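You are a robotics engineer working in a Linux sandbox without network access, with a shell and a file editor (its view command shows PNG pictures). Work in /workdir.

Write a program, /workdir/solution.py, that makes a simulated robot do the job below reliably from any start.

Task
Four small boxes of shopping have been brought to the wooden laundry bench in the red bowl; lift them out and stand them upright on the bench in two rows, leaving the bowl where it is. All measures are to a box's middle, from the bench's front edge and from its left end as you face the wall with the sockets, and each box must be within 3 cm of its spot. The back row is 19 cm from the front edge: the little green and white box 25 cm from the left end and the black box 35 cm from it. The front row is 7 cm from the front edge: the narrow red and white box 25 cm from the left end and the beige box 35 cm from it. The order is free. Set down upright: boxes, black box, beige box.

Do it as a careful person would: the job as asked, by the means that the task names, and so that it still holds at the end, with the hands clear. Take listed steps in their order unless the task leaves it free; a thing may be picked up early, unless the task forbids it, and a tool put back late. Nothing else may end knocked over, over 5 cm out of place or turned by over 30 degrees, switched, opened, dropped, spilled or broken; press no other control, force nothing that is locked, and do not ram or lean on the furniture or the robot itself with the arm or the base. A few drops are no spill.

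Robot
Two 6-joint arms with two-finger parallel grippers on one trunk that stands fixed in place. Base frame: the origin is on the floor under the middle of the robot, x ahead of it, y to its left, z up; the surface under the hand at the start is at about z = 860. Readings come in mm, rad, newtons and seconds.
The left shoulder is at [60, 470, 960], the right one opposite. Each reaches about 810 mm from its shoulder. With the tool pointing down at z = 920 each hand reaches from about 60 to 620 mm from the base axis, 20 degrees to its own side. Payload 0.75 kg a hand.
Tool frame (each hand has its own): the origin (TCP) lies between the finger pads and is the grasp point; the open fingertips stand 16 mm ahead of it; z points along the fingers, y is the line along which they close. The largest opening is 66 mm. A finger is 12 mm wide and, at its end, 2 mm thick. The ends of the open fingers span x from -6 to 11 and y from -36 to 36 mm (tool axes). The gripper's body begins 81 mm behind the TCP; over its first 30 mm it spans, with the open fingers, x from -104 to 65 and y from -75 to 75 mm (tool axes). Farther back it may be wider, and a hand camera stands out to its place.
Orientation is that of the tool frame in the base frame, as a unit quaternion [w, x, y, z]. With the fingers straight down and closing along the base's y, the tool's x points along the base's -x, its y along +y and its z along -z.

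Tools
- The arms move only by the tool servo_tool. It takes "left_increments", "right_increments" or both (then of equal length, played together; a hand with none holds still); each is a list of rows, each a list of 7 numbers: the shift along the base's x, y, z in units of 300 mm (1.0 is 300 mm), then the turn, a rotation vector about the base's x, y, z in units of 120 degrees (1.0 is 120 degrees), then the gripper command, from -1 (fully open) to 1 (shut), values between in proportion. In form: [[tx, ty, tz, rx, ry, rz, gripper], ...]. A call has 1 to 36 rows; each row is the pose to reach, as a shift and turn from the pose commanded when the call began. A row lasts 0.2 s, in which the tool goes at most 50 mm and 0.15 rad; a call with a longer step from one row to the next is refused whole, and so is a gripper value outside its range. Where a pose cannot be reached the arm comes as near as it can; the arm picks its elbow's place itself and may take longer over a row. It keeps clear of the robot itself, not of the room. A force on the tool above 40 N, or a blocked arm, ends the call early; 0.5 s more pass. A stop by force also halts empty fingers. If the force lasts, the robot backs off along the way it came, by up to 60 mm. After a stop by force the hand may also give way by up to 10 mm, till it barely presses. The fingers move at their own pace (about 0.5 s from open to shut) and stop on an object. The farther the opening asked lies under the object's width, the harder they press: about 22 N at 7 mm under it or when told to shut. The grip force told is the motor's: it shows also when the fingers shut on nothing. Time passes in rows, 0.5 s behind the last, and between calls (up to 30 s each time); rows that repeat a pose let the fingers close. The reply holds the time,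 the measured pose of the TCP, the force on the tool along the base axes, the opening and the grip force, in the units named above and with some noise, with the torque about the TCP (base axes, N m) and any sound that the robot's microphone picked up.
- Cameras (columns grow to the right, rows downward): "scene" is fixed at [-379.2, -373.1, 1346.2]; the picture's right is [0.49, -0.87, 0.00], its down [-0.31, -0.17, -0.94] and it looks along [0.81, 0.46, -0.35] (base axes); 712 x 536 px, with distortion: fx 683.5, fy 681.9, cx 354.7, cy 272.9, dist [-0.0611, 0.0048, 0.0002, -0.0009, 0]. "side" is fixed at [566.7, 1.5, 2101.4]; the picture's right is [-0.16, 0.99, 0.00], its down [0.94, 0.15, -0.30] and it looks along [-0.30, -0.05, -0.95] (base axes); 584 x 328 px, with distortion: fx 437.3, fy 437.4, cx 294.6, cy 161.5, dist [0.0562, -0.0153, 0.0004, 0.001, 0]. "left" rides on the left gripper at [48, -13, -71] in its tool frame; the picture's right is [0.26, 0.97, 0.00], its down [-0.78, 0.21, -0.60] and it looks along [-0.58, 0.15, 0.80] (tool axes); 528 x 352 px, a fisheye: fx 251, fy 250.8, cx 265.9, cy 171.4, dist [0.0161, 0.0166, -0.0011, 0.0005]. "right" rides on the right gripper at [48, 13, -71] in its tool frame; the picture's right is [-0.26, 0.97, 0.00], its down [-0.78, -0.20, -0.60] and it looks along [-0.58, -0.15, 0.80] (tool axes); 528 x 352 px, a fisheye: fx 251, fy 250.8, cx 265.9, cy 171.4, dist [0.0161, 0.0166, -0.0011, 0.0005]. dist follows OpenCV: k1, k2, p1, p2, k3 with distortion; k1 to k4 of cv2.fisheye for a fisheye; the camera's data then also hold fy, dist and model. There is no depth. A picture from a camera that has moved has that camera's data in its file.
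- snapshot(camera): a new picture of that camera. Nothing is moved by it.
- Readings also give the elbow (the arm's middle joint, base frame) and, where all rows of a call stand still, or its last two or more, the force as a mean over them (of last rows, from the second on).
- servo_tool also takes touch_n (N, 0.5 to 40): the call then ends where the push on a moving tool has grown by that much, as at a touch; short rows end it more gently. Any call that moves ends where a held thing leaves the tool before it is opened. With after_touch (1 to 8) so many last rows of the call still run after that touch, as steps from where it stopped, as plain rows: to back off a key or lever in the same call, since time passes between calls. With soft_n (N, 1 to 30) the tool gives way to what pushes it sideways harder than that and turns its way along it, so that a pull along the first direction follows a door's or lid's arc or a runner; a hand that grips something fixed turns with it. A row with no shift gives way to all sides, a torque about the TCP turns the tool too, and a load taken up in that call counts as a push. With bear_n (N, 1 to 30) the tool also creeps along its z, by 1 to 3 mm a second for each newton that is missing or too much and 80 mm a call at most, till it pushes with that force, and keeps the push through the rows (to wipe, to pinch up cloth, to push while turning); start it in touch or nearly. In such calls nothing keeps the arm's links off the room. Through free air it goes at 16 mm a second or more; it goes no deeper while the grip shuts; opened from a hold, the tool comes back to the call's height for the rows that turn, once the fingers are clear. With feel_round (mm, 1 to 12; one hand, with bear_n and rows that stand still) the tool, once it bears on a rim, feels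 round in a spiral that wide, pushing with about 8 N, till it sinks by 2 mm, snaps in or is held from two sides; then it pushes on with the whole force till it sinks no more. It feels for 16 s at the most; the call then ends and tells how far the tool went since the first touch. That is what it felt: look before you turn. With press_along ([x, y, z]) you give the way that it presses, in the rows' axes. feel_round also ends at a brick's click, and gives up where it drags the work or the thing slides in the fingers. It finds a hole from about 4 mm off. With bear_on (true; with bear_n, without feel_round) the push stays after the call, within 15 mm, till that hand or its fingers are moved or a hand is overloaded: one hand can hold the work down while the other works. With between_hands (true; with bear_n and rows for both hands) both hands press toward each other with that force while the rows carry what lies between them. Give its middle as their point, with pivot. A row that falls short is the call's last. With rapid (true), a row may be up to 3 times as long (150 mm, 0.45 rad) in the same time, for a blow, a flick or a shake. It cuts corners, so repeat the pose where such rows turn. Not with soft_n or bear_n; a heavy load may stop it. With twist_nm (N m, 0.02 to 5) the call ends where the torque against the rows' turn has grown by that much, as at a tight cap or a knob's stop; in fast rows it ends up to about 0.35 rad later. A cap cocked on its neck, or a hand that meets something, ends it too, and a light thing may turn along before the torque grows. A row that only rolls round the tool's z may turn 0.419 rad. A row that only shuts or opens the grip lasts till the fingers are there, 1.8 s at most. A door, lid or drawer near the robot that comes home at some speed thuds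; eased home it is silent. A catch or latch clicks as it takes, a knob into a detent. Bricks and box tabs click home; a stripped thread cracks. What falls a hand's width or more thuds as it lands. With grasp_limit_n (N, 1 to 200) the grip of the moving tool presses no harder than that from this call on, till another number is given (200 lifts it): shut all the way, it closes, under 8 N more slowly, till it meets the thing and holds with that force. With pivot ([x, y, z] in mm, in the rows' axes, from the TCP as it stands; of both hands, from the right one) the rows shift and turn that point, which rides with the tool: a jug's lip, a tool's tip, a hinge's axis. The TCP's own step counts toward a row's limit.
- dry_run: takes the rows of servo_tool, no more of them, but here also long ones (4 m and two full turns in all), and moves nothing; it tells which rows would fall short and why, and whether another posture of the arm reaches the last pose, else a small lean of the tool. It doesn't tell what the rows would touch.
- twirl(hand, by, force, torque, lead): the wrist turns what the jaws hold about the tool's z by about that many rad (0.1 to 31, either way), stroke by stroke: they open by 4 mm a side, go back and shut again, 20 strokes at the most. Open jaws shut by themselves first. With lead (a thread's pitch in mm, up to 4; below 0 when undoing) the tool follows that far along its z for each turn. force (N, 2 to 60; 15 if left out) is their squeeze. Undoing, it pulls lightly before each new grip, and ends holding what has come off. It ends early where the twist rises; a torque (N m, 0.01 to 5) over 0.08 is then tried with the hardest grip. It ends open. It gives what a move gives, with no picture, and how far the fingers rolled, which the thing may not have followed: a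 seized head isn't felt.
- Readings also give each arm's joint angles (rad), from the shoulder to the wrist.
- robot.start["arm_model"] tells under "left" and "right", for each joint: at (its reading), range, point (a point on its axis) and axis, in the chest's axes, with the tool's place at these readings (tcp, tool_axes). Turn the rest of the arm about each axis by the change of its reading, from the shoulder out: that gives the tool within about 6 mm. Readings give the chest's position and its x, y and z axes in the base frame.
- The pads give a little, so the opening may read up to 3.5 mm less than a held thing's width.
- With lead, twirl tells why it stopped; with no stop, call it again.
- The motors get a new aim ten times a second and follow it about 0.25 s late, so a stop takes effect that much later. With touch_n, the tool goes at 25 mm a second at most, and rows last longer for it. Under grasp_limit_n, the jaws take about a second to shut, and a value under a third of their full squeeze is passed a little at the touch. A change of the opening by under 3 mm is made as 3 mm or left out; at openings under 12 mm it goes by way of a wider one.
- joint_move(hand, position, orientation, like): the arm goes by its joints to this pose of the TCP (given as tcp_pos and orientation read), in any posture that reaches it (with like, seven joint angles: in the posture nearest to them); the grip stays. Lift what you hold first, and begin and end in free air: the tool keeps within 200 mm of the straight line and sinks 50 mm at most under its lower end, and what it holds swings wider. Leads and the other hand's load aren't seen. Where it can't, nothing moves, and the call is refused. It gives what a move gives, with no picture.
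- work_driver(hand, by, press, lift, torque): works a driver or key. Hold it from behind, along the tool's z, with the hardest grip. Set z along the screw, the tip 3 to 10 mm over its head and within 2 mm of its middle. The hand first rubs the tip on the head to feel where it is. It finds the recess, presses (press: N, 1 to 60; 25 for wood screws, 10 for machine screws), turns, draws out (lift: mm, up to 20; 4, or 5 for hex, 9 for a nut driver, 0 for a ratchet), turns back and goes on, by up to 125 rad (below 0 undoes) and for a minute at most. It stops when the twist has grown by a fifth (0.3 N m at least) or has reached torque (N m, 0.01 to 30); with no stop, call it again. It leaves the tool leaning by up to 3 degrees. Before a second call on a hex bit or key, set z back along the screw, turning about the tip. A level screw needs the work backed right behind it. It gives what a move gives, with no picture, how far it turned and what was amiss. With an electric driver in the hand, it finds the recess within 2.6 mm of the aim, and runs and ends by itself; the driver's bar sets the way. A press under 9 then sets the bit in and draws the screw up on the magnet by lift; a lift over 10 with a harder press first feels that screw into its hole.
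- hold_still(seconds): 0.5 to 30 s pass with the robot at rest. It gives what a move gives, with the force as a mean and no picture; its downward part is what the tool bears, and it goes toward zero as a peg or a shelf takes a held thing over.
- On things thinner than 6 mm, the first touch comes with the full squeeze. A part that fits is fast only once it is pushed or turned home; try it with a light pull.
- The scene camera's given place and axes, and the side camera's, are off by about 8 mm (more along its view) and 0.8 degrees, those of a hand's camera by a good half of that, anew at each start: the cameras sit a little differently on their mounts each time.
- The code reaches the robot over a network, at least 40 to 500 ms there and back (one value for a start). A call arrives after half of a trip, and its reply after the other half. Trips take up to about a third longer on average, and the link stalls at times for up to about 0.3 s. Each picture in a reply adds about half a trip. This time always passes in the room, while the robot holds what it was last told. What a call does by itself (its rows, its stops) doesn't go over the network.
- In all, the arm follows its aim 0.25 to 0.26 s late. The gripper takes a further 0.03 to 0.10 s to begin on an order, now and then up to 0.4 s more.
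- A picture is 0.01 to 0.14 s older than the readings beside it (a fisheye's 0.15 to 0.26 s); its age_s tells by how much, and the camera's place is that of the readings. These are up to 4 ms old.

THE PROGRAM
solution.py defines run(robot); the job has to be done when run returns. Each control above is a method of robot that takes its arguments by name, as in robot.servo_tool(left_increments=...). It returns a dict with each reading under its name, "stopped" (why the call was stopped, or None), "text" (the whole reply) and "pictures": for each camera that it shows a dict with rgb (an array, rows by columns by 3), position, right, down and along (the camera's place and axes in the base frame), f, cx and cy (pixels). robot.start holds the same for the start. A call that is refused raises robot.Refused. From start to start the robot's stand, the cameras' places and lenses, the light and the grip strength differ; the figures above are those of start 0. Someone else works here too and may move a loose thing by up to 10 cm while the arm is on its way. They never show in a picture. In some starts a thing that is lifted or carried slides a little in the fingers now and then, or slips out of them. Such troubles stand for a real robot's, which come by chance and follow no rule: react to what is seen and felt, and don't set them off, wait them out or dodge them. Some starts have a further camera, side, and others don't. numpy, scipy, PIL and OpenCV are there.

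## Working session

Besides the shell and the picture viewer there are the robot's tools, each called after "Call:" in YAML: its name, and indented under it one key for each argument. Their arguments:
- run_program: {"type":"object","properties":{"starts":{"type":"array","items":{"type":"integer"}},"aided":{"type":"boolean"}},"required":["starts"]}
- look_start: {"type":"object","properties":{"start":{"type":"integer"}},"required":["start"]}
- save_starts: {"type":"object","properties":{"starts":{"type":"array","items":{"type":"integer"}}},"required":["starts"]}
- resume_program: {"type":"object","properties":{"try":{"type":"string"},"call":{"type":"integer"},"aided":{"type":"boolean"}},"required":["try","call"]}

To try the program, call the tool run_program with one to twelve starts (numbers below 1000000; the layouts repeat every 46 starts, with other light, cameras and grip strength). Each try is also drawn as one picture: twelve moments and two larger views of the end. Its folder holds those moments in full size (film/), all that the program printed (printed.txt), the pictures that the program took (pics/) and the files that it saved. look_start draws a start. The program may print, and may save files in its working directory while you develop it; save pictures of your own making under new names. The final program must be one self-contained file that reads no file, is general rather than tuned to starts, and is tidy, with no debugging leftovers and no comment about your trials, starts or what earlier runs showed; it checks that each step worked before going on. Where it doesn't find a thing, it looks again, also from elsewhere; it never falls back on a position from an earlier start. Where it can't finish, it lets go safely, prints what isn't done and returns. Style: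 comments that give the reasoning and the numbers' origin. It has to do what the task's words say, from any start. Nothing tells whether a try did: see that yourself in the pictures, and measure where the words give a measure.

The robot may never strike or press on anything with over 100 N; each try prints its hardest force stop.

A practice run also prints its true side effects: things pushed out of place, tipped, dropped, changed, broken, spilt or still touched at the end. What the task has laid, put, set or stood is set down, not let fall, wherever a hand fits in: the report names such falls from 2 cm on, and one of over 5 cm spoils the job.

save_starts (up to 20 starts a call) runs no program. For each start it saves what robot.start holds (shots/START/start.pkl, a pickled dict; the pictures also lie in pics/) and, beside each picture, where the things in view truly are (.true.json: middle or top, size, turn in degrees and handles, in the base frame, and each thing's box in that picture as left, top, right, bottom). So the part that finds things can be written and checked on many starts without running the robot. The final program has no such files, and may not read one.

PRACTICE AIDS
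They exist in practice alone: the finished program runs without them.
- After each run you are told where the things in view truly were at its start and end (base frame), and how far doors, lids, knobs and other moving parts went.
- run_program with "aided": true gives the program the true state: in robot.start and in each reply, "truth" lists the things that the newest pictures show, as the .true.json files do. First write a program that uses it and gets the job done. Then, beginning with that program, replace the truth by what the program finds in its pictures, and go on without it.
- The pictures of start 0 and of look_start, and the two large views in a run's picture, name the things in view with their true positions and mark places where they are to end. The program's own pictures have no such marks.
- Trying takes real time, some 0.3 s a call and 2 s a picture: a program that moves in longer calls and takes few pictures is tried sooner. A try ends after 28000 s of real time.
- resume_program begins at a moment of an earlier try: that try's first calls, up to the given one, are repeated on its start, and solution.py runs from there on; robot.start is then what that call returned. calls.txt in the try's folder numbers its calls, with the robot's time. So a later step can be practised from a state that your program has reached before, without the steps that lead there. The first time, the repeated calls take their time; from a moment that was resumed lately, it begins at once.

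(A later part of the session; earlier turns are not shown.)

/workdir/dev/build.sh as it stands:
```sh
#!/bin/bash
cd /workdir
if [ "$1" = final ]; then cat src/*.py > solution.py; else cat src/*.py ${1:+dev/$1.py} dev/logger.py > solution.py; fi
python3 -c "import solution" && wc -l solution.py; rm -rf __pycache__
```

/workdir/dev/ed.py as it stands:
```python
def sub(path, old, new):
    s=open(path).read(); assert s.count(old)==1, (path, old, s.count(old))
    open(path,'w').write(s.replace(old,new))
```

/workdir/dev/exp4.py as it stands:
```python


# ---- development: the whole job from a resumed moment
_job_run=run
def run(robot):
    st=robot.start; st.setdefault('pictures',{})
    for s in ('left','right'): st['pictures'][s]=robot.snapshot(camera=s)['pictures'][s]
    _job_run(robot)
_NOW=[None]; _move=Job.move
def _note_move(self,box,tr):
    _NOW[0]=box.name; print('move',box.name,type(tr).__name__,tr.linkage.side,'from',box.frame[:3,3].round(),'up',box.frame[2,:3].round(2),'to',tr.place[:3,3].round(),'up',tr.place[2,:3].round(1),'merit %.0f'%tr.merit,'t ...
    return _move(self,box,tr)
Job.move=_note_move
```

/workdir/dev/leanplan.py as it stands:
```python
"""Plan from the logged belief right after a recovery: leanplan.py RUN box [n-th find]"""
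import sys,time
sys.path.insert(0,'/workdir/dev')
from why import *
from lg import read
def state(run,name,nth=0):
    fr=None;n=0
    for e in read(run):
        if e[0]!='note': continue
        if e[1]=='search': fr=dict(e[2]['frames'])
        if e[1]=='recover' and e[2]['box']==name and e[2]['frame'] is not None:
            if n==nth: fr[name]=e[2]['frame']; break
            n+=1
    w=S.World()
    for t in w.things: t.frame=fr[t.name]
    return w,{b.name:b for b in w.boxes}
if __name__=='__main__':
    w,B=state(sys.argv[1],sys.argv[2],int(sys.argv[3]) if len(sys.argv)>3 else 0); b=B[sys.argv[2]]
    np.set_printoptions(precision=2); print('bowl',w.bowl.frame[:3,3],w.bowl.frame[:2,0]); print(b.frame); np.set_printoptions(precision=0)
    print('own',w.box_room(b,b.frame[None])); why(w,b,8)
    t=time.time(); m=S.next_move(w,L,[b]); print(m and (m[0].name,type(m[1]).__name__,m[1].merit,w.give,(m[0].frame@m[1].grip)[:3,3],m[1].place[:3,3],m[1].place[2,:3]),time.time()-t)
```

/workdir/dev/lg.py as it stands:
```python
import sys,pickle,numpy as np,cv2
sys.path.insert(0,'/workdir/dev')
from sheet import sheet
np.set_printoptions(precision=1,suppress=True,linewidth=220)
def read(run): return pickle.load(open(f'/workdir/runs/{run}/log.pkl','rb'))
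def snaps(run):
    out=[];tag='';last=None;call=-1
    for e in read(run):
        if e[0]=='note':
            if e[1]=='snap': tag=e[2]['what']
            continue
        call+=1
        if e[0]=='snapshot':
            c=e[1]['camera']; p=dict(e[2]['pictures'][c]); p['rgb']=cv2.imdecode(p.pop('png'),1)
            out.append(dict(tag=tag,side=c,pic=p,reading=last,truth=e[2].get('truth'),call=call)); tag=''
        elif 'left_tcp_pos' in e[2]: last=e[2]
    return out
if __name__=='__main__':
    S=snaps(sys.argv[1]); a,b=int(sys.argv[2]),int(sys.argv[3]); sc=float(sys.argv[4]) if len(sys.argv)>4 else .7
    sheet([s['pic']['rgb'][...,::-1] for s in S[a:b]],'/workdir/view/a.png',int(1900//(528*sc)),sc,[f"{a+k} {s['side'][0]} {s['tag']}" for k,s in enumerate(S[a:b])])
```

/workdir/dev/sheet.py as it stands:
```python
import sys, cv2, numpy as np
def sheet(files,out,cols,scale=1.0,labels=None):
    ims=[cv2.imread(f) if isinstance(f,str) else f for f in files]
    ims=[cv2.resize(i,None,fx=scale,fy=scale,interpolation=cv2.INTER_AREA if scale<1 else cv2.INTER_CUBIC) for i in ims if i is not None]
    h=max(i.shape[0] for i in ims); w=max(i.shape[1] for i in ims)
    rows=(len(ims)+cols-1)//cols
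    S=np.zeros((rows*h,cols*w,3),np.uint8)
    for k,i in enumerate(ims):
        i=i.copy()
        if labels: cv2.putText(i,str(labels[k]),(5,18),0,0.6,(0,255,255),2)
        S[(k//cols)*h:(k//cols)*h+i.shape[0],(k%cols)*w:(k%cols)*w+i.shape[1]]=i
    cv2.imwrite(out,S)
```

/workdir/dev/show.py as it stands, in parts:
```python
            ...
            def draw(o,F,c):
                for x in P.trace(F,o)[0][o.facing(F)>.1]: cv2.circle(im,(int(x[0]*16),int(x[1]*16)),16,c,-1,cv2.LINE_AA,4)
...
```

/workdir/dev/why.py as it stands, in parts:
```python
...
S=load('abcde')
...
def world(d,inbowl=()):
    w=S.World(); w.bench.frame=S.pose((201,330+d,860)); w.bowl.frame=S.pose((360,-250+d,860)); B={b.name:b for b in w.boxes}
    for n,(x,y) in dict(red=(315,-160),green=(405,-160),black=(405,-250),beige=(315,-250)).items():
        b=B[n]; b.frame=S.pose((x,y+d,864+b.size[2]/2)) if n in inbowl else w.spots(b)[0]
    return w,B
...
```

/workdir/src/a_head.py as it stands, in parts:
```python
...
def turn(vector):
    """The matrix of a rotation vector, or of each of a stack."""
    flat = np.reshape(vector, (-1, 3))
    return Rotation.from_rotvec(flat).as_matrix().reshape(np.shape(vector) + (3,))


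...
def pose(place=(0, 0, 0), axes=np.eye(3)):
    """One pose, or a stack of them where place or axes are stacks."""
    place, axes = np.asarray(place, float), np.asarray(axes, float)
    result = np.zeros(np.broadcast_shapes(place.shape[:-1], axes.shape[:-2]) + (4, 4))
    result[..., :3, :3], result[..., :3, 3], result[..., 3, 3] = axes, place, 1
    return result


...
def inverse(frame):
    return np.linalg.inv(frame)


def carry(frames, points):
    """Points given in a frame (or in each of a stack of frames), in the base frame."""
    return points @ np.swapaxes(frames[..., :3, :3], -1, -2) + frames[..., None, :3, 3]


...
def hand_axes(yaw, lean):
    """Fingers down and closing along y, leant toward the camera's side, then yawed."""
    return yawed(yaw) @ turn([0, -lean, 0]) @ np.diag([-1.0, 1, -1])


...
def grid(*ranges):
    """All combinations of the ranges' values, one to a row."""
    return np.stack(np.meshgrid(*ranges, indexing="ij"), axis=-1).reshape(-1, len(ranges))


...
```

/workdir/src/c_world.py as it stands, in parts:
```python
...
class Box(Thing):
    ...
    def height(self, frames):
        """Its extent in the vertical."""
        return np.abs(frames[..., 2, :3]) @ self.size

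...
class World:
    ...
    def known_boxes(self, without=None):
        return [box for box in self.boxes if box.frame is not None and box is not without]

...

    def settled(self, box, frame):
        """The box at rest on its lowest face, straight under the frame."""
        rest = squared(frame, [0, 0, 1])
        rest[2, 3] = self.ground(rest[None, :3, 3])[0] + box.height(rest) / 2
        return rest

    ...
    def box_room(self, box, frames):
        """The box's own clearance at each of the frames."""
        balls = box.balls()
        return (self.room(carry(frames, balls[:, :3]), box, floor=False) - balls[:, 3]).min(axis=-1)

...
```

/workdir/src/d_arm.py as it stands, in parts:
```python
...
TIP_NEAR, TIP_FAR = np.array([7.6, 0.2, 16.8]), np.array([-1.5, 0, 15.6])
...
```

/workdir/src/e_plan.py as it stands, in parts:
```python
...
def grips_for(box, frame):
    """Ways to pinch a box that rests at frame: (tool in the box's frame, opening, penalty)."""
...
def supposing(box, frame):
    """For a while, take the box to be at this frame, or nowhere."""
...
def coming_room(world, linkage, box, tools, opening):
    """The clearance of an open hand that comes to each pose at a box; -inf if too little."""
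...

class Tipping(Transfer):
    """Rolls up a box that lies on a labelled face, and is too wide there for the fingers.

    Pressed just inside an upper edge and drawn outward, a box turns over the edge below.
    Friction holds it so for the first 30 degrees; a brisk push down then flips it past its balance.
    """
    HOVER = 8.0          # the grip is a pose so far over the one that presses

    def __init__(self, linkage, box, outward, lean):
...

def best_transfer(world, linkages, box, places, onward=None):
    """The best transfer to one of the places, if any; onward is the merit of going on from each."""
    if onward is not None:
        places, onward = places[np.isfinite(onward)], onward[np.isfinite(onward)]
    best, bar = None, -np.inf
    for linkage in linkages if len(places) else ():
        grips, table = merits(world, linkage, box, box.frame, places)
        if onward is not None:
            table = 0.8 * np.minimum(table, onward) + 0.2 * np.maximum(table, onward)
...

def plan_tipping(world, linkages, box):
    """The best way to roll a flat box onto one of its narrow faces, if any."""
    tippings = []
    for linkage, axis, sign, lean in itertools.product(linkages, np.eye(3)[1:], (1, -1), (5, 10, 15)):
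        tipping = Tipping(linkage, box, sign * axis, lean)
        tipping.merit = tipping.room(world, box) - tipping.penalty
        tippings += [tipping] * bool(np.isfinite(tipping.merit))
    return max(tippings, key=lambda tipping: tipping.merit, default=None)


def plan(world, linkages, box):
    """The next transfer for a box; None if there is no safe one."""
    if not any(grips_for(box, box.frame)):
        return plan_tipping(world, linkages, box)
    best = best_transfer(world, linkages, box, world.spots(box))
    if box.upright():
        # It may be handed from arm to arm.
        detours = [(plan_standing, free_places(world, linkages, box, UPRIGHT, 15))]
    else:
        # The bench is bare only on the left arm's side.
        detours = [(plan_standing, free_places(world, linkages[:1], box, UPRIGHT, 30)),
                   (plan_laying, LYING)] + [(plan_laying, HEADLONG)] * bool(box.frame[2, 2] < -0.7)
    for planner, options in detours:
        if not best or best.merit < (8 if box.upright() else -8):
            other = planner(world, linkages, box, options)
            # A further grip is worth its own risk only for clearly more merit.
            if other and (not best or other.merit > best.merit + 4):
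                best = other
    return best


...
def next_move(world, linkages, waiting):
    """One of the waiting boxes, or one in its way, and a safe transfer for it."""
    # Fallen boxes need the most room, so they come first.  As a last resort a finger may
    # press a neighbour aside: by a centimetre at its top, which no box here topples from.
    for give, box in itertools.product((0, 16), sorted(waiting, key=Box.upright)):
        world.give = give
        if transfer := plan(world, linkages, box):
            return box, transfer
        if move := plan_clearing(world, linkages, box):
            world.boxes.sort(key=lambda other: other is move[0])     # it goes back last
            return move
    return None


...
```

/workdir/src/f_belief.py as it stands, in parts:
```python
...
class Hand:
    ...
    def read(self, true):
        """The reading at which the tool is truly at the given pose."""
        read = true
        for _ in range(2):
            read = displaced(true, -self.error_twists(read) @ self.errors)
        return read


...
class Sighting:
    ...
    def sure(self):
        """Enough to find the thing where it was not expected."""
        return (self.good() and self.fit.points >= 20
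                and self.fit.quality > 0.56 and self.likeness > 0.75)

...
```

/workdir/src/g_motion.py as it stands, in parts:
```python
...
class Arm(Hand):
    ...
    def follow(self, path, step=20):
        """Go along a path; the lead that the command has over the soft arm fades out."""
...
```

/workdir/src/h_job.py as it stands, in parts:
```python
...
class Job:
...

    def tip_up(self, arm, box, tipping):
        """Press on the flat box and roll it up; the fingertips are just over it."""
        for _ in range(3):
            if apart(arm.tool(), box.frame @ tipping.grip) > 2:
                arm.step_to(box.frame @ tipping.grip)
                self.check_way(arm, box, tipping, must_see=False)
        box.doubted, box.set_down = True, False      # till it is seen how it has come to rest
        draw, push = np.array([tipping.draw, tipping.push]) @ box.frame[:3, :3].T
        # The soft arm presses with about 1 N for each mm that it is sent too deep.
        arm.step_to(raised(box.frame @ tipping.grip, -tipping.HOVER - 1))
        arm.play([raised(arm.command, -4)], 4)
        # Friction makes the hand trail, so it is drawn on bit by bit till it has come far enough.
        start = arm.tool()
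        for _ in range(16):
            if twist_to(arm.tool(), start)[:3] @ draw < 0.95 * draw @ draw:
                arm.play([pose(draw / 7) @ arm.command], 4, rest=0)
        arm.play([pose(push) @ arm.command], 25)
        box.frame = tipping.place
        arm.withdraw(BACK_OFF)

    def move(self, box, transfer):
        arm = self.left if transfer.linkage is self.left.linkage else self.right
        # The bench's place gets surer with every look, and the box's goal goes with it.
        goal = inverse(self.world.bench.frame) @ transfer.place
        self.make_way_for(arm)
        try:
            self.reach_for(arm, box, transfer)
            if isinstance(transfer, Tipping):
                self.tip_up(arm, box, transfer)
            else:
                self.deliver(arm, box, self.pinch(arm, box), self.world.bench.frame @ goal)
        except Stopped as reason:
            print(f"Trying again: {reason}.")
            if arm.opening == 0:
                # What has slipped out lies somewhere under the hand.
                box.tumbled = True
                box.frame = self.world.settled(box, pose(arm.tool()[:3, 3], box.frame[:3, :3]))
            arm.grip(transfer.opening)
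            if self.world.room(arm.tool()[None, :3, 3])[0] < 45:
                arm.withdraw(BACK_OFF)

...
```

```bash
cd /workdir; export OMP_NUM_THREADS=1; rm -rf src_old8; cp -r src src_old8; python3 - <<'EOF'
import sys,re; sys.path.insert(0,'dev')
from ed import sub
s=open('src/e_plan.py').read()
a=s.index('class Tipping(Transfer):'); b=s.index('def best_transfer(')
s=s[:a]+'''class Stroke(Transfer):
    """The fingertips press on a lying box and draw it along; a brisk push may follow.

    In the box's frame, a subclass gives these two moves of the hand (draw, push),
    the box's poses on the way (stages), and the places where its middle may end (ends).
    """
    HOVER = 8.0          # the grip is a pose so far over the one that presses

    def __init__(self, linkage, box, pressed, yaw, lean, penalty):
        axes = box.frame[:3, :3].T @ hand_axes(yaw, np.radians(lean))
        grip = pose(pressed + self.HOVER * box.frame[2, :3] - axes @ TIP_FAR, axes)
        super().__init__(linkage, grip, 30, penalty, box.frame @ self.stages[-1])

    def room(self, world, box):
        frames = box.frame @ self.stages
        load = world.box_room(box, frames)
        if load.min() < min(load[0], 2) - 3 or world.brink(carry(box.frame, self.ends)).min() < 20:
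            return -np.inf           # it would meet something, or might fall off the bench
        tools = box.frame @ pose([np.zeros(3), self.draw, self.draw + self.push]) @ self.grip
        rooms = []
        for frame, tool in zip(frames[[0, 1, 3]], tools):
            with supposing(box, frame):
                rooms.append(coming_room(world, self.linkage, box, tool[None], self.opening)[0])
        return min(rooms)


class Tipping(Stroke):
    """Rolls up a box that lies on a labelled face, and is too wide there for the fingers.

    Pressed just inside an upper edge and drawn outward, a box turns over the edge below.
    Friction holds it so for the first 30 degrees; a brisk push down then flips it past its balance.
    """

    def __init__(self, linkage, box, outward, lean):
        up, thickness = np.array([np.sign(box.frame[2, 0]), 0, 0]), box.size[0]
        edge = (outward - up) * box.size / 2
        rolls = turn(np.outer(np.radians([0, 30, 60, 90]), np.cross(up, outward)))
        self.stages = pose(edge, rolls) @ pose(-edge)
        self.draw, self.push = outward * thickness / 2, outward * thickness / 5 - up * (thickness - 8)
        # If the flip fails, the box skids back by up to its thickness.
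        self.ends = np.array([self.stages[-1, :3, 3], -outward * thickness])
        # Both fingertips stand across the edge, and bear on their inner corners once the box
        # has begun to turn.  The hand leans a little outward, out of the rising box's way.
        pressed = (outward + up) * box.size / 2 - outward * thickness / 7
        x, y, _ = box.frame[:3, :3] @ -outward
        # On its head a box has yet to be turned twice, and the flip onto an end is the less sure.
        penalty = 3 * abs(outward[2]) + 6 * max(outward[2], 0) + abs(lean - 15) / 2
        super().__init__(linkage, box, pressed, np.arctan2(y, x), lean, penalty)


class Dragging(Stroke):
    """Slides a lying box along: the fingertips have more hold on it than the ground has."""

    def __init__(self, linkage, box, shift, ahead, yaw, lean):
        self.draw, self.push = shift @ box.frame[:3, :3], np.zeros(3)
        self.stages, self.ends = pose(np.linspace(0, self.draw, 4)), self.draw[None]
        # Pressed ahead of its middle, by that part of its size, it is the likelier to tip.
        pressed = (box.frame[2, :3] / 2 + ahead * self.draw / np.linalg.norm(shift)) * box.size
        super().__init__(linkage, box, pressed, yaw, lean, 30 * ahead + abs(lean - 15) / 8)


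'''+s[b:]
a=s.index('def plan_tipping('); b=s.index('def plan(world')
s=s[:a]+'''def best_stroke(world, box, strokes):
    for stroke in strokes:
        stroke.merit = stroke.room(world, box) - stroke.penalty
    return max((stroke for stroke in strokes if np.isfinite(stroke.merit)),
               key=lambda stroke: stroke.merit, default=None)


def plan_tipping(world, linkages, box):
    """The best way to roll a flat box onto one of its narrow faces, if any."""
    ways = itertools.product(linkages, np.eye(3)[1:], (1, -1), (5, 10, 15))
    return best_stroke(world, box, [Tipping(linkage, box, sign * axis, lean)
                                    for linkage, axis, sign, lean in ways])


def plan_dragging(world, linkages, box):
    """The best way to slide a lying box to where it has clearly more room, if any."""
    if np.abs(box.frame[2, :2]).max() < 0.97:
        return None
    shifts = grid(range(-90, 91, 15), range(-90, 91, 15), [0])
    stages = pose(np.linspace(0, shifts, 5)) @ box.frame
    # With 60 mm free all round a box, the hand fits whichever way it is turned.
    rooms = np.minimum(world.box_room(box, stages), world.brink(stages[..., :3, 3]) - 30).clip(max=60)
    gains = (rooms[-1] - rooms[0] - np.linalg.norm(shifts, axis=1) / 8) * (rooms > rooms[0] - 2).all(0)
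    for best in np.argsort(-gains)[:min(np.sum(gains > 8), 3)]:
        ways = itertools.product(linkages, (0, 0.2), np.radians(range(0, 360, 30)), (-10, 10, 30))
        drags = [Dragging(linkage, box, shifts[best], *way) for linkage, *way in ways]
        if drag := best_stroke(world, box, drags):
            return drag
    return None


'''+s[b:]
open('src/e_plan.py','w').write(s)
sub('src/e_plan.py','''        if transfer := plan(world, linkages, box):
            return box, transfer
        if move''','''        if transfer := plan(world, linkages, box) or plan_dragging(world, linkages, box):
            return box, transfer
        if move''')
sub('src/c_world.py','''    def settled(self, box, frame):''','''    def brink(self, points):
        """How far each point is from the bench's front edge or left end."""
        return (carry(inverse(self.bench.frame), points)[..., :2] * [1, -1]).min(axis=-1)

    def settled(self, box, frame):''')
s=open('src/h_job.py').read()
a=s.index('    def tip_up('); b=s.index('    def move(self')
blk=s[a:b].replace('def tip_up(self, arm, box, tipping)','def stroke_over(self, arm, box, tipping)').replace('tipping','stroke').replace('Press on the flat box and roll it up;','Press on the lying box, and slide it or roll it up;')
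s=s[:a]+blk+s[b:]
s=s.replace('''isinstance(transfer, Tipping):
                self.tip_up(''','''isinstance(transfer, Stroke):
                self.stroke_over(''')
open('src/h_job.py','w').write(s)
EOF
cat > dev/lastplan.py <<'EOF'
"""Plan from the belief at the n-th find of a box (-1: the last): lastplan.py RUN:box:n ..."""
import sys,time
sys.path.insert(0,'/workdir/dev')
from leanplan import *
def say(m,w): return m and f"{m[0].name} {type(m[1]).__name__} {m[1].linkage.side} merit {m[1].merit:.0f} give {w.give} take {(m[0].frame@m[1].grip)[:3,3]} z {10*(m[0].frame@m[1].grip)[:3,2]} from {m[0].frame[:3,3]} to {m[1].place[:3,3]} up {m[1].place[2,:3]}"
for a in sys.argv[1:]:
    run,name,n=a.split(':'); w,B=state(run,name,int(n)); b=B[name]; print(a)
    for k in range(4):
        t=time.time(); m=S.next_move(w,L,[b]); print('   ',say(m,w),'%.0fs'%(time.time()-t),flush=True)
        if not m or m[1].place[2,2]>.9 and m[0] is b: break
        m[0].frame=m[1].place
EOF
(python3 dev/lastplan.py 032_start76:beige:0 032_start84:green:1 032_start81:black:0 > /tmp/a.txt 2>&1) & python3 dev/lastplan.py 032_start85:green:1 031_start73:green:0 030_start64:black:0 > /tmp/b.txt 2>&1; wait; cat /tmp/a.txt /tmp/b.txt
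```

```text
032_start76:beige:0
    beige Dragging right merit 19 give 0 take [ 287.8 -296.7  917.6] z [-1.5 -0.9 -9.8] from [ 286.7 -297.3  879. ] to [ 346.7 -252.3  879. ] up [-1.  0. -0.] 1s
    beige Tipping right merit 22 give 0 take [ 378.8 -269.1  916.7] z [-2.3  1.2 -9.7] from [ 346.7 -252.3  879. ] to [ 391.  -275.5  899. ] up [-0. -1. -0.] 0s
    beige Dragging right merit 21 give 0 take [ 386.8 -275.5  957.1] z [ 1.7  0.  -9.8] from [ 391.  -275.5  899. ] to [ 391.  -260.5  899. ] up [-0. -1. -0.] 7s
    beige Transfer right merit -5 give 0 take [ 391.  -260.5  904.6] z [ 2.3  4.4 -8.7] from [ 391.  -260.5  899. ] to [281.5 -23.5 910. ] up [0. 0. 1.] 5s
032_start84:green:1
    green Dragging right merit 20 give 0 take [ 321.4 -147.4  909.8] z [-2.5  4.3 -8.7] from [ 316.9 -139.5  876.5] to [ 331.9 -184.5  876.5] up [-1.  0. -0.] 11s
    black Transfer left merit 22 give 0 take [399.6  25.9 923. ] z [-0.  -2.6 -9.7] from [399.6  25.9 910. ] to [254.  268.1 910. ] up [0. 0. 1.] 46s
    green Transfer right merit 5 give 0 take [ 318.  -185.8  884. ] z [-1.7 -0.2 -9.8] from [ 331.9 -184.5  876.5] to [372.9  27.5 872.5] up [-1.  0.  0.] 18s
    green Transfer left merit 8 give 0 take [379.9  39.6 880. ] z [-1.7 -3.  -9.4] from [372.9  27.5 872.5] to [343.9 237.7 872.5] up [-1.  0.  0.] 19s
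032_start81:black:0
    black Dragging left merit 21 give 0 take [239.9 337.7 933.1] z [ 1.7  0.  -9.8] from [244.1 337.7 885. ] to [289.1 277.7 885. ] up [-1.  0. -0.] 1s
    black Tipping left merit 22 give 0 take [292.  310.9 932.7] z [-0.2 -2.6 -9.7] from [289.1 277.7 885. ] to [294.4 337.4 895. ] up [-0.  1. -0.] 0s
    black Transfer left merit 22 give 0 take [274.5 339.2 900.6] z [ 1.7 -0.2 -9.8] from [294.4 337.4 895. ] to [270.  267.1 895. ] up [0. 1. 0.] 5s
    black Transfer left merit 15 give 0 take [250.  267.1 900.6] z [ 6.4 -0.  -7.7] from [270.  267.1 895. ] to [269.9 237.1 910. ] up [0. 0. 1.] 5s
032_start85:green:1
    green Dragging right merit 20 give 0 take [348.3 -86.5 909.8] z [ 4.3  2.5 -8.7] from [356.2 -81.9 876.5] to [ 356.2 -126.9  876.5] up [-1.  0. -0.] 11s
    black Transfer left merit 22 give 0 take [386.6  83.5 923. ] z [-0.  -2.6 -9.7] from [386.6  83.5 910. ] to [274.4 379.2 910. ] up [0. 0. 1.] 45s
    beige Transfer left merit 15 give 0 take [268.9  76.6 934. ] z [ -0.   -0.9 -10. ] from [268.9  76.6 910. ] to [424.4 319.2 910. ] up [0. 0. 1.] 45s
    red Transfer left merit 22 give 0 take [272.1 178.8 935.6] z [ 0.   2.6 -9.7] from [272.1 178.8 920. ] to [274.4 289.2 920. ] up [0. 0. 1.] 37s
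031_start73:green:0
    green Dragging left merit 8 give 0 take [324.  -49.6 930.8] z [ 2.5 -4.3 -8.7] from [328.5 -57.5 885. ] to [283.5 -42.5 885. ] up [0. 1. 0.] 18s
    green Transfer left merit 4 give 0 take [266.3 -39.2 889. ] z [ 7.5 -1.5 -6.4] from [283.5 -42.5 885. ] to [276.3 278.2 885. ] up [0. 1. 0.] 18s
    green Transfer left merit 1 give 0 take [288.4 285.2 889. ] z [-5.6 -3.2 -7.7] from [276.3 278.2 885. ] to [391.9  78.5 895. ] up [0. 0. 1.] 1s
030_start64:black:0
    black Dragging right merit 21 give 0 take [ 429.3 -306.2  957.1] z [ 1.7 -0.  -9.8] from [ 433.5 -306.2  899. ] to [ 403.5 -276.2  899. ] up [ 0. -1. -0.] 8s
    black Transfer right merit 12 give 0 take [ 402.7 -256.2  904.6] z [-0.1  1.7 -9.8] from [ 403.5 -276.2  899. ] to [361.2   6.9 895. ] up [ 0. -1.  0.] 7s
    black Transfer left merit 15 give 0 take [361.5  26.9 900.6] z [-0.1 -6.4 -7.7] from [361.2   6.9 895. ] to [394.8 216.4 910. ] up [0. 0. 1.] 7s
```

```bash
cd /workdir; export OMP_NUM_THREADS=1; python3 - <<'EOF'
import sys,re; sys.path.insert(0,'dev')
from ed import sub
P='src/e_plan.py'
sub(P,'def __init__(self, linkage, box, pressed, yaw, lean, penalty):','def __init__(self, linkage, box, pressed, yaw, lean, opening, penalty):')
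sub(P,'super().__init__(linkage, grip, 30, penalty, box.frame @ self.stages[-1])','super().__init__(linkage, grip, opening, penalty, box.frame @ self.stages[-1])')
sub(P,'np.arctan2(y, x), lean, penalty)','np.arctan2(y, x), lean, 30, penalty)')
sub(P,'pressed, yaw, lean, 30 * ahead + abs(lean - 15) / 8)','pressed, yaw, lean, 14, 30 * ahead + abs(lean - 15) / 8)')
sub(P,'"""Rolls up a box that lies on a labelled face, and is too wide there for the fingers.','"""Rolls up a box that lies flat on a labelled face, where the fingers cannot get round it.')
sub(P,'''    ways = itertools.product(linkages, np.eye(3)[1:], (1, -1), (5, 10, 15))
''','''    if abs(box.frame[2, 0]) < 0.6 or box.size[0] == box.size[1]:
        return None
    ways = itertools.product(linkages, np.eye(3)[1:], (1, -1), (5, 10, 15))
''')
sub(P,'''    shifts = grid(range(-90, 91, 15), range(-90, 91, 15), [0])
    stages = pose(np.linspace(0, shifts, 5)) @ box.frame
''','''    x, y = grid(range(-90, 91, 15), range(-90, 91, 15)).T
    shifts, lengths = np.c_[x, y, 0 * x], np.hypot(x, y)
    stages = pose(np.linspace(0, shifts, 5)) @ box.frame
''')
sub(P,'''    gains = (rooms[-1] - rooms[0] - np.linalg.norm(shifts, axis=1) / 8) * (rooms > rooms[0] - 2).all(0)
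''','''    gains = (rooms[-1] - rooms[0] - lengths / 8) * (rooms > rooms[0] - 2).all(axis=0)
    # It would topple along a side of not much more than its height.
    gains *= (np.abs(shifts @ box.frame[:3, :3]) / box.size).max(axis=1) * box.height(box.frame) < lengths / 1.2
''')
sub(P,'''    if not any(grips_for(box, box.frame)):
        return plan_tipping(world, linkages, box)
    best = best_transfer''','''    best = best_transfer''')
sub(P,'''            if other and (not best or other.merit > best.merit + 4):
                best = other
    return best
''','''            if other and (not best or other.merit > best.merit + 4):
                best = other
    return best or plan_tipping(world, linkages, box)
''')
sub(P,'''    # It would topple along a side of not much more than its height.
    gains *= (np.abs(shifts @ box.frame[:3, :3]) / box.size).max(axis=1) * box.height(box.frame) < lengths / 1.2
''','''    # Drawn along a side that is not a fifth longer than its height, it would rather topple.
    spans = (np.abs(shifts @ box.frame[:3, :3]) / box.size).max(axis=1)
    gains *= 1.2 * box.height(box.frame) * spans < lengths
''')
EOF
(python3 dev/lastplan.py 032_start76:beige:0 032_start84:green:1 032_start84:green:0 > /tmp/a.txt 2>&1) & python3 dev/lastplan.py 032_start85:green:1 032_start85:green:0 031_start73:green:0  > /tmp/b.txt 2>&1; wait; cat /tmp/a.txt /tmp/b.txt | sed 's/take.*from/from/'
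```

```text
032_start76:beige:0
    beige Dragging right merit 19 give 0 from [ 286.7 -297.3  879. ] to [ 346.7 -252.3  879. ] up [-1.  0. -0.] 5s
    beige Tipping right merit 22 give 0 from [ 346.7 -252.3  879. ] to [ 391.  -275.5  899. ] up [-0. -1. -0.] 4s
    black Transfer left merit 21 give 0 from [395.5 -23.2 910. ] to [403.1 275.8 910. ] up [0. 0. 1.] 26s
    beige Transfer right merit 5 give 0 from [ 391.  -275.5  899. ] to [311.5 -23.7 895. ] up [ 0. -1.  0.] 5s
032_start84:green:1
    green Tipping right merit 22 give 0 from [ 316.9 -139.5  876.5] to [ 320.4 -176.8  889. ] up [-0. -1. -0.] 10s
    beige Transfer left merit 17 give 0 from [278.2  31.2 910. ] to [373.9 237.5 910. ] up [0. 0. 1.] 45s
    black Transfer left merit 22 give 0 from [399.6  25.9 910. ] to [253.9 238.1 910. ] up [0. 0. 1.] 30s
    green Transfer right merit 12 give 0 from [ 320.4 -176.8  889. ] to [373.   57.5 885. ] up [ 0. -1.  0.] 12s
032_start84:green:0
    green Dragging right merit 8 give 16 from [ 316.8 -139.1  876.5] to [ 406.8 -139.1  876.5] up [-1.  0. -0.] 74s
    green Tipping right merit 12 give 0 from [ 406.8 -139.1  876.5] to [ 410.  -176.4  889. ] up [-0. -1. -0.] 11s
    black Transfer left merit 22 give 0 from [399.6  25.9 910. ] to [314.2 297.7 910. ] up [0. 0. 1.] 51s
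    green Transfer right merit 9 give 0 from [ 410.  -176.4  889. ] to [342.8  27.6 885. ] up [ 0. -1.  0.] 18s
032_start85:green:1
    green Tipping right merit 22 give 0 from [356.2 -81.9 876.5] to [ 364.1 -118.6  889. ] up [-0. -1. -0.] 9s
    black Transfer left merit 22 give 0 from [386.6  83.5 910. ] to [274.4 379.2 910. ] up [0. 0. 1.] 45s
    beige Transfer left merit 15 give 0 from [268.9  76.6 910. ] to [424.4 319.2 910. ] up [0. 0. 1.] 49s
    red Transfer left merit 22 give 0 from [272.1 178.8 920. ] to [274.4 289.2 920. ] up [0. 0. 1.] 41s
032_start85:green:0
    green Dragging right merit 10 give 0 from [355.2 -81.1 876.5] to [ 400.2 -111.1  876.5] up [-1.  0. -0.] 12s
    green Tipping right merit 21 give 0 from [ 400.2 -111.1  876.5] to [ 407.8 -147.9  889. ] up [-0. -1. -0.] 12s
    black Transfer left merit 22 give 0 from [385.1  83.3 910. ] to [273.6 320.3 910. ] up [0. 0. 1.] 48s
    red Transfer left merit 22 give 0 from [271.2 178.4 920. ] to [423.7 380.1 920. ] up [0. 0. 1.] 44s
031_start73:green:0
    green Dragging left merit 8 give 0 from [328.5 -57.5 885. ] to [283.5 -42.5 885. ] up [0. 1. 0.] 19s
    green Transfer left merit 4 give 0 from [283.5 -42.5 885. ] to [276.3 278.2 885. ] up [0. 1. 0.] 19s
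    green Transfer left merit 1 give 0 from [276.3 278.2 885. ] to [391.9  78.5 895. ] up [0. 0. 1.] 1s
```

```bash
cd /workdir; export OMP_NUM_THREADS=1; python3 - <<'EOF'
import sys,re; sys.path.insert(0,'dev')
from ed import sub
P='src/e_plan.py'
sub(P,'''        # On its head a box has yet to be turned twice, and the flip onto an end is the less sure.
        penalty = 3 * abs(outward[2]) + 6 * max(outward[2], 0) + abs(lean - 15) / 2
''','''        # On its side a box has yet to be turned once, and on its head twice.
        penalty = 6 * (1 + outward[2]) + abs(lean - 15) / 2
''')
EOF
cat >> dev/exp4.py <<'EOF'
_find=Job.find_boxes; _FIRST=[1]
def _find_once(self):
    _find(self)
    if _FIRST:
        _FIRST.clear()
        for b in self.world.known_boxes(): b.set_down=True
Job.find_boxes=_find_once
EOF
dev/build.sh exp4; sed -n '134,138p' runs/032_start84/calls.txt | cut -c1-150
```

```text
1824 solution.py
134 358.7 s servo_tool
135 361.0 s servo_tool
136 364.4 s servo_tool
137 364.7 s snapshot
138 368.4 s servo_tool
```

Call:
resume_program:
  try: "032_start84"
  call: 135
  aided: true

```text
start 84: the program ran to its end; ended at 1104 s after 258 calls; force stops 0; side effects: none; picture: runs/033_start84/film.png
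truly, at the start (base frame, mm): laces box middle [315.0, -110.0, 924.0], turned -90.0 degrees; laundry bench top [441.0, -520.0, 860.0], turned -90.0 degrees; floss box middle [405.0, -110.0, 899.0], turned -90.0 degrees; black dye box middle [405.0, -200.0, 914.0], turned -90.0 degrees; plasters box middle [315.0, -200.0, 914.0], turned -90.0 degrees; washing up bowl middle [360.0, -200.0, 935.0], turned 0.0 degrees; comb middle [520.0, 20.0, 862.0], turned -90.0 degrees; toothbrush middle [620.0, -192.0, 869.0], turned -180.0 degrees; rechargeable battery middle [580.0, -350.0, 885.0], turned -90.0 degrees; rechargeable battery middle [565.0, -390.0, 885.0], turned -90.0 degrees; folded glasses middle [570.0, 240.0, 881.0], turned -90.0 degrees; rechargeable battery middle [580.0, -430.0, 885.0], turned -90.0 degrees; wristwatch middle [620.0, 70.0, 865.0], turned -90.0 degrees; ultraviolet steriliser start button middle [707.0, -190.0, 900.0], slid to -0.0 (shut 0.0, open 3.0); laundry bench left top drawer middle [399.0, 75.0, 659.0], slid to 0.0 (shut 0.0, open 390.0)
truly, at the end (base frame, mm): laces box middle [273.0, 133.0, 920.0], turned 180.0 degrees; laundry bench top [441.0, -520.0, 860.0], turned -90.0 degrees; floss box middle [391.0, 127.0, 895.0], turned 90.0 degrees; black dye box middle [392.0, 28.0, 910.0], turned -89.0 degrees; plasters box middle [262.0, 37.0, 910.0], turned -91.0 degrees; washing up bowl middle [360.0, -200.0, 935.0], turned 0.0 degrees; rechargeable battery middle [565.0, -390.0, 885.0], turned -90.0 degrees; comb middle [520.0, 20.0, 862.0], turned -90.0 degrees; rechargeable battery middle [580.0, -430.0, 885.0], turned -90.0 degrees; rechargeable battery middle [580.0, -350.0, 885.0], turned -90.0 degrees; folded glasses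 middle [570.0, 240.0, 881.0], turned -90.0 degrees; handkerchief middle [554.0, -565.0, 861.0], its own corners [[469.0, -476.0, 862.0], [465.0, -639.0, 862.0], [629.0, -649.0, 861.0], [634.0, -484.0, 862.0]], 100% lying open; wristwatch middle [620.0, 70.0, 865.0], turned -90.0 degrees; electric toothbrush head middle [676.0, -625.0, 1065.0], turned to -0.0 degrees (shut 0.0, open 360.0)
truly, parts that move: ultraviolet steriliser start button slides from 0 (shut) to 3 (open) mm: -0 at the start, -0 to -0 on the way, -0 at the end; laundry bench left top drawer slides from 0 (shut) to 390 (open) mm: 0 at the start, 0 to 0 on the way, 0 at the end; bathroom door handle turns from 0 (shut) to 40 (open) degrees: -0 at the start, -0 to -0 on the way, -0 at the end; bathroom door turns from 0 (shut) to 100 (open) degrees: 92 at the start, 92 to 92 on the way, 92 at the end; ultraviolet steriliser lid turns from 0 (shut) to 100 (open) degrees: -0 at the start, -0 to -0 on the way, -0 at the end; battery charger contact lid turns from 0 (shut) to 160 (open) degrees: -0 at the start, -0 to -0 on the way, -0 at the end; ultrasonic cleaner start button slides from 0 (shut) to 3 (open) mm: -0 at the start, -0 to -0 on the way, -0 at the end; electric toothbrush head turns from 0 (shut) to 360 (open) degrees: -0 at the start, -0 to -0 on the way, -0 at the end
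move beige Transfer right from [ 319. -205.  914.] up [0. 0. 1.] to [270.  32. 910.] up [0. 0. 1.] merit 12 t 410.6
move black Transfer left from [397.  22. 910.] up [0. 0. 1.] to [281. 241. 910.] up [0. 0. 1.] merit 22 t 390.8
move green Transfer right from [ 328. -141.  899.] up [0. 0. 1.] to [400.  87. 895.] up [0. 0. 1.] merit 14 t 530.8
Trying again: the green box is not where it was.
move green Tipping right from [ 315. -139.  876.] up [-1.  0. -0.] to [ 318. -176.  889.] up [-0. -1. -0.] merit 16 t 641.1
move green Tipping right from [ 316. -129.  876.] up [-1.  0. -0.] to [ 318. -166.  889.] up [-0. -1. -0.] merit 16 t 707.8
move green Transfer right from [ 318. -149.  889.] up [0. 1. 0.] to [371.  28. 885.] up [0. 1. 0.] merit 8 t 780.7
Trying again: the red box is not where it was.
move green Transfer right from [ 322. -148.  889.] up [0. 1. 0.] to [372.  28. 885.] up [0. 1. 0.] merit 8 t 819.4
move green Transfer left from [373.  27. 885.] up [ 0. -1. -0.] to [397. 128. 895.] up [0. 0. 1.] merit -5 t 941.0
move black Transfer left from [281. 238. 910.] up [0. 0. 1.] to [398.  27. 910.] up [0. 0. 1.] merit 22 t 1012.2
All four boxes stand on their spots.
```

Call:
resume_program:
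  try: "032_start76"
  call: 160
  aided: true

```text
start 76: the program ran to its end; ended at 788 s after 142 calls; force stops 0; side effects: none; picture: runs/034_start76/film.png
truly, at the start (base frame, mm): laces box middle [315.0, -160.0, 924.0], turned -90.0 degrees; laundry bench top [441.0, -570.0, 860.0], turned -90.0 degrees; floss box middle [405.0, -160.0, 899.0], turned -90.0 degrees; black dye box middle [405.0, -250.0, 914.0], turned -90.0 degrees; plasters box middle [315.0, -250.0, 914.0], turned -90.0 degrees; washing up bowl middle [360.0, -250.0, 935.0], turned 0.0 degrees; comb middle [520.0, -30.0, 862.0], turned -90.0 degrees; folded glasses middle [570.0, 190.0, 881.0], turned -90.0 degrees; toothbrush middle [620.0, -243.0, 869.0], turned 180.0 degrees; wristwatch middle [620.0, 20.0, 865.0], turned -90.0 degrees; rechargeable battery middle [580.0, -480.0, 885.0], turned -90.0 degrees; laundry bench left top drawer middle [399.0, 25.0, 659.0], slid to 0.0 (shut 0.0, open 390.0); ultraviolet steriliser start button middle [707.0, -240.0, 900.0], slid to -0.0 (shut 0.0, open 3.0)
truly, at the end (base frame, mm): laces box middle [272.0, 84.0, 920.0], turned 0.0 degrees; floss box middle [394.0, 77.0, 895.0], turned 90.0 degrees; black dye box middle [391.0, -19.0, 910.0], turned -91.0 degrees; plasters box middle [270.0, -20.0, 910.0], turned 0.0 degrees; washing up bowl middle [360.0, -250.0, 935.0], turned 0.0 degrees; rechargeable battery middle [565.0, -440.0, 885.0], turned -90.0 degrees; rechargeable battery middle [580.0, -480.0, 885.0], turned -90.0 degrees; comb middle [520.0, -30.0, 862.0], turned -90.0 degrees; folded glasses middle [570.0, 190.0, 881.0], turned -90.0 degrees; handkerchief middle [554.0, -615.0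, 861.0], its own corners [[469.0, -526.0, 862.0], [465.0, -689.0, 862.0], [629.0, -699.0, 861.0], [634.0, -534.0, 862.0]], 100% lying open; toothbrush middle [620.0, -243.0, 869.0], turned 180.0 degrees; wristwatch middle [620.0, 20.0, 865.0], turned -90.0 degrees; electric toothbrush head middle [675.0, -675.0, 1065.0], turned to -0.0 degrees (shut 0.0, open 360.0)
truly, parts that move: laundry bench left top drawer slides from 0 (shut) to 390 (open) mm: 0 at the start, 0 to 0 on the way, 0 at the end; ultraviolet steriliser start button slides from 0 (shut) to 3 (open) mm: -0 at the start, -0 to -0 on the way, -0 at the end; bathroom door handle turns from 0 (shut) to 40 (open) degrees: -0 at the start, -0 to -0 on the way, -0 at the end; door latch bolt slides from 0 (shut) to 9 (open) mm: -0 at the start, -0 to -0 on the way, -0 at the end; bathroom door turns from 0 (shut) to 100 (open) degrees: 92 at the start, 92 to 92 on the way, 92 at the end; battery charger contact lid turns from 0 (shut) to 160 (open) degrees: -0 at the start, -0 to -0 on the way, -0 at the end; ultraviolet steriliser lid turns from 0 (shut) to 100 (open) degrees: -0 at the start, -0 to -0 on the way, -0 at the end; ultrasonic cleaner start button slides from 0 (shut) to 3 (open) mm: -0 at the start, -0 to -0 on the way, -0 at the end
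move beige Dragging right from [ 287. -296.  879.] up [-1.  0. -0.] to [ 332. -251.  879.] up [-1.  0. -0.] merit 19 t 486.6
move beige Tipping right from [ 337. -249.  879.] up [-1.  0. -0.] to [ 381. -272.  899.] up [-0. -1. -0.] merit 16 t 572.0
move beige Transfer right from [ 362. -264.  899.] up [0. 1. 0.] to [275. -22. 910.] up [0. 0. 1.] merit -4 t 633.3
Trying again: a box slipped out of the right hand.
move beige Transfer right from [ 355. -265.  899.] up [0. 1. 0.] to [276. -22. 910.] up [0. 0. 1.] merit -4 t 683.9
All four boxes stand on their spots.
```

Call:
resume_program:
  try: "032_start85"
  call: 131
  aided: true

```text
start 85: the program ran to its end; ended at 1620 s after 537 calls; force stops 0; side effects: none; picture: runs/035_start85/film.png
truly, at the start (base frame, mm): laces box middle [315.0, -60.0, 924.0], turned -90.0 degrees; laundry bench top [441.0, -470.0, 860.0], turned -90.0 degrees; floss box middle [405.0, -60.0, 899.0], turned -90.0 degrees; black dye box middle [405.0, -150.0, 914.0], turned -90.0 degrees; plasters box middle [315.0, -150.0, 914.0], turned -90.0 degrees; washing up bowl middle [360.0, -150.0, 935.0], turned 0.0 degrees; folded glasses middle [570.0, 290.0, 881.0], turned -90.0 degrees; comb middle [520.0, 70.0, 862.0], turned -90.0 degrees; wristwatch middle [620.0, 120.0, 865.0], turned -90.0 degrees; sponge middle [642.0, 371.0, 876.0]; ultrasonic cleaner start button middle [712.0, 200.0, 915.0], slid to -0.0 (shut 0.0, open 3.0); laundry bench left top drawer middle [399.0, 125.0, 659.0], slid to 0.0 (shut 0.0, open 390.0); rechargeable battery middle [580.0, -300.0, 885.0], turned -90.0 degrees; rechargeable battery middle [565.0, -340.0, 885.0], turned -90.0 degrees; toothbrush middle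 [620.0, -142.0, 869.0], turned -180.0 degrees; ultrasonic cleaner lid middle [788.0, 260.0, 986.0], turned to -0.0 degrees (shut 0.0, open 100.0)
truly, at the end (base frame, mm): laces box middle [274.0, 181.0, 920.0], turned -90.0 degrees; laundry bench top [441.0, -470.0, 860.0], turned -90.0 degrees; floss box middle [392.0, 181.0, 895.0], turned -90.0 degrees; black dye box middle [390.0, 79.0, 910.0], turned -90.0 degrees; plasters box middle [272.0, 80.0, 910.0], turned -90.0 degrees; washing up bowl middle [353.0, -158.0, 935.0], turned -3.0 degrees; comb middle [520.0, 70.0, 862.0], turned -90.0 degrees; rechargeable battery middle [565.0, -340.0, 885.0], turned -90.0 degrees; rechargeable battery middle [580.0, -380.0, 885.0], turned -90.0 degrees; handkerchief middle [554.0, -515.0, 861.0], its own corners [[469.0, -426.0, 862.0], [465.0, -589.0, 862.0], [629.0, -599.0, 861.0], [634.0, -434.0, 862.0]], 100% lying open; rechargeable battery middle [580.0, -300.0, 885.0], turned -90.0 degrees; folded glasses middle [570.0, 290.0, 881.0], turned -90.0 degrees; electric toothbrush head middle [676.0, -575.0, 1065.0], turned to -0.0 degrees (shut 0.0, open 360.0); wristwatch middle [620.0, 120.0, 865.0], turned -90.0 degrees; electric toothbrush middle [685.0, -575.0, 965.0], turned -90.0 degrees
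truly, parts that move: ultrasonic cleaner start button slides from 0 (shut) to 3 (open) mm: -0 at the start, -0 to -0 on the way, -0 at the end; laundry bench left top drawer slides from 0 (shut) to 390 (open) mm: 0 at the start, 0 to 0 on the way, 0 at the end; ultrasonic cleaner lid turns from 0 (shut) to 100 (open) degrees: -0 at the start, -0 to -0 on the way, -0 at the end; bathroom door handle turns from 0 (shut) to 40 (open) degrees: -0 at the start, -0 to -0 on the way, -0 at the end; bathroom door turns from 0 (shut) to 100 (open) degrees: 92 at the start, 92 to 92 on the way, 92 at the end; ultraviolet steriliser start button slides from 0 (shut) to 3 (open) mm: -0 at the start, -0 to -0 on the way, -0 at the end; battery charger contact lid turns from 0 (shut) to 160 (open) degrees: -0 at the start, -0 to -0 on the way, -0 at the end; ultraviolet steriliser lid turns from 0 (shut) to 100 (open) degrees: -0 at the start, -0 to -0 on the way, -0 at the end
move green Dragging right from [356. -78. 876.] up [-1.  0. -0.] to [ 401. -108.  876.] up [-1.  0. -0.] merit 10 t 402.8
move green Tipping right from [ 403. -113.  876.] up [-1.  0. -0.] to [ 411. -149.  889.] up [-0. -1. -0.] merit 12 t 473.9
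move green Tipping right from [ 402. -103.  876.] up [-1.  0. -0.] to [ 409. -140.  889.] up [-0. -1. -0.] merit 15 t 531.6
move green Tipping right from [401. -95. 876.] up [-1.  0. -0.] to [ 407. -132.  889.] up [-0. -1. -0.] merit 12 t 588.9
move green Tipping right from [400. -86. 876.] up [-1.  0. -0.] to [ 406. -123.  889.] up [-0. -1. -0.] merit 12 t 647.9
move green Tipping right from [398. -77. 876.] up [-1.  0. -0.] to [ 404. -114.  889.] up [-0. -1. -0.] merit 10 t 708.1
move green Tipping right from [398. -67. 876.] up [-1.  0. -0.] to [ 403. -104.  889.] up [-0. -1. -0.] merit 10 t 766.5
move beige Transfer right from [ 311. -148.  914.] up [0. 0. 1.] to [248.  64. 910.] up [0. 0. 1.] merit 7 t 826.2
move green Dragging right from [399. -90. 889.] up [ 0. -1. -0.] to [ 369. -105.  889.] up [ 0. -1. -0.] merit 21 t 905.0
move black Transfer left from [386.  84. 910.] up [0. 0. 1.] to [306. 291. 910.] up [0. 0. 1.] merit 22 t 363.2
move black Transfer left from [386.  85. 910.] up [ 0. -0.  1.] to [396. 292. 910.] up [0. 0. 1.] merit 22 t 1040.9
move beige Transfer left from [244.  61. 910.] up [-0.  0.  1.] to [306. 381. 910.] up [0. 0. 1.] merit 19 t 1108.4
move red Transfer left from [271. 176. 920.] up [0. 0. 1.] to [244. 291. 920.] up [0. 0. 1.] merit 22 t 1185.5
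move green Transfer right from [ 356. -118.  889.] up [0. 1. 0.] to [274. 140. 885.] up [0. 1. 0.] merit 10 t 1003.4
move green Transfer left from [275. 136. 885.] up [0. 1. 0.] to [275. 110. 895.] up [0. 0. 1.] merit 6 t 1346.6
move green Transfer left from [276. 112. 895.] up [0. 0. 1.] to [390. 180. 895.] up [0. 0. 1.] merit 18 t 1424.0
move black Transfer left from [399. 290. 910.] up [-0. -0.  1.] to [390.  80. 910.] up [0. 0. 1.] merit 22 t 1470.2
move beige Transfer left from [307. 382. 910.] up [-0.  0.  1.] to [270.  80. 910.] up [0. 0. 1.] merit 22 t 1517.4
move red Transfer left from [246. 292. 920.] up [-0. -0.  1.] to [270. 180. 920.] up [0. 0. 1.] merit 20 t 1567.7
All four boxes stand on their spots.
```

```bash
cd /workdir; export OMP_NUM_THREADS=1; cat > dev/tiptrace.py <<'EOF'
import sys; sys.path.insert(0,'/workdir/dev')
from lg import *
NAMES={'black':'black dye box','red':'laces box','green':'floss box','beige':'plasters box'}
run,name=sys.argv[1:3]; which=[int(x) for x in sys.argv[3:]]; n=-1; on=False
for e in read(run):
    if e[0]=='note':
        if e[1]=='transfer':
            n+=1; side=e[2]['side']; act=n in which; on=False
            if act: print('transfer',n,e[2]['box'],e[2]['take'][:3,3])
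        if e[1]=='step' and e[2]['where']=='stroke_over' and act: on=True; print('   step miss',e[2]['miss'][:3],'lead',e[2]['lead'][:3])
        if e[1]=='look' and 'survey' in e[2]['where']: on=False
        continue
    if on and e[0]=='servo_tool':
        r=e[2]; tr=[x for x in r.get('truth') or [] if x['name']==NAMES[name]]
        print('     ',len(e[1][side+'_increments']),np.array(r[side+'_tcp_pos']),np.array(r[side+'_wrist_force']),[(t['centre'],t['tilt'],t['foot_top_z']) for t in tr], list(r['pictures']))
EOF
python3 dev/tiptrace.py 035_start85 green 2 6 | cut -c1-150
```

```text
transfer 2 green [ 406.8 -129.7  911.7]
   step miss [-0.8  0.1  2.5] lead [ 0.8 -0.8 -3.6]
      4 [ 405.9 -134.4  900.2] [ 7.6  5.7 16.9] [([403.0, -109.0, 876.0], 90, [864.0, 889.0])] []
      1 [ 406.1 -134.6  900.3] [ 7.6  8.4 15.3] [([403.0, -109.0, 876.0], 90, [864.0, 889.0])] []
      1 [ 406.1 -134.7  900.2] [10.3 10.4 16.4] [([403.0, -109.0, 876.0], 90, [864.0, 889.0])] []
      1 [ 406.1 -134.8  900.2] [ 8.9 10.  14.5] [([403.0, -109.0, 876.0], 90, [864.0, 889.0])] []
      1 [ 406.9 -138.6  899.5] [10.8  8.2 15.9] [([403.0, -112.0, 880.0], 90, [864.0, 897.0])] []
      1 [ 407.7 -141.2  899.1] [12.8  8.7 15.8] [([404.0, -113.0, 883.0], 90, [864.0, 902.0])] []
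      1 [ 407.8 -142.   899.1] [11.   9.  15.7] [([404.0, -114.0, 884.0], 90, [864.0, 904.0])] []
      1 [ 408.9 -144.9  898.3] [ 9.9  7.7 13.7] [([405.0, -116.0, 886.0], 90, [864.0, 909.0])] []
      1 [ 407.5 -149.2  894.5] [4.4 3.  5.8] [([404.0, -121.0, 891.0], 90, [864.0, 918.0])] []
      3 [ 406.8 -155.4  878.3] [1.9 3.  6.1] [([401.0, -101.0, 876.0], 90, [864.0, 889.0])] []
      9 [ 406.1 -175.3  931.7] [-2.5 -0.9 -9.2] [([400.0, -101.0, 876.0], 90, [864.0, 889.0])] []
      29 [ 352.5 -106.9 1057.7] [3.4 4.6 7.8] [([400.0, -101.0, 876.0], 90, [864.0, 889.0])] []
transfer 6 green [401.6 -94.  911.7]
   step miss [0.1 0.7 2.9] lead [-1.7  0.6 -4.6]
      4 [399.2 -99.  900.2] [ 4.6  2.8 12.7] [([396.0, -74.0, 876.0], 90, [864.0, 889.0])] []
      1 [399.2 -98.8 899.9] [11.7  9.1 16.1] [([396.0, -74.0, 876.0], 90, [864.0, 889.0])] []
      1 [399.1 -98.7 900. ] [12.9 12.2 15.5] [([396.0, -74.0, 876.0], 90, [864.0, 889.0])] []
      1 [ 399.6 -100.6  899.7] [13.2 11.7 15.2] [([396.0, -75.0, 878.0], 90, [864.0, 893.0])] []
      1 [ 400.  -104.4  899. ] [13.1 11.  14.7] [([396.0, -77.0, 882.0], 90, [864.0, 900.0])] []
      1 [ 400.3 -105.3  899.2] [12.4 12.  14.7] [([396.0, -78.0, 883.0], 90, [864.0, 902.0])] []
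      1 [ 400.5 -107.   898.6] [12.5 10.4 14.6] [([397.0, -79.0, 884.0], 90, [864.0, 905.0])] []
      1 [ 401.1 -111.1  897.5] [10.9  7.7 14. ] [([397.0, -83.0, 888.0], 90, [864.0, 912.0])] []
      3 [ 398.5 -117.2  877.5] [3.  4.1 9.2] [([397.0, -95.0, 889.0], 90, [864.0, 914.0])] []
      9 [ 398.7 -138.3  928.7] [-3.2 -0.2 -9.7] [([396.0, -96.0, 889.0], 90, [864.0, 914.0])] []
      34 [ 347.1  -69.1 1054.7] [6.  8.6 8.2] [([396.0, -96.0, 889.0], 90, [864.0, 914.0])] []
```

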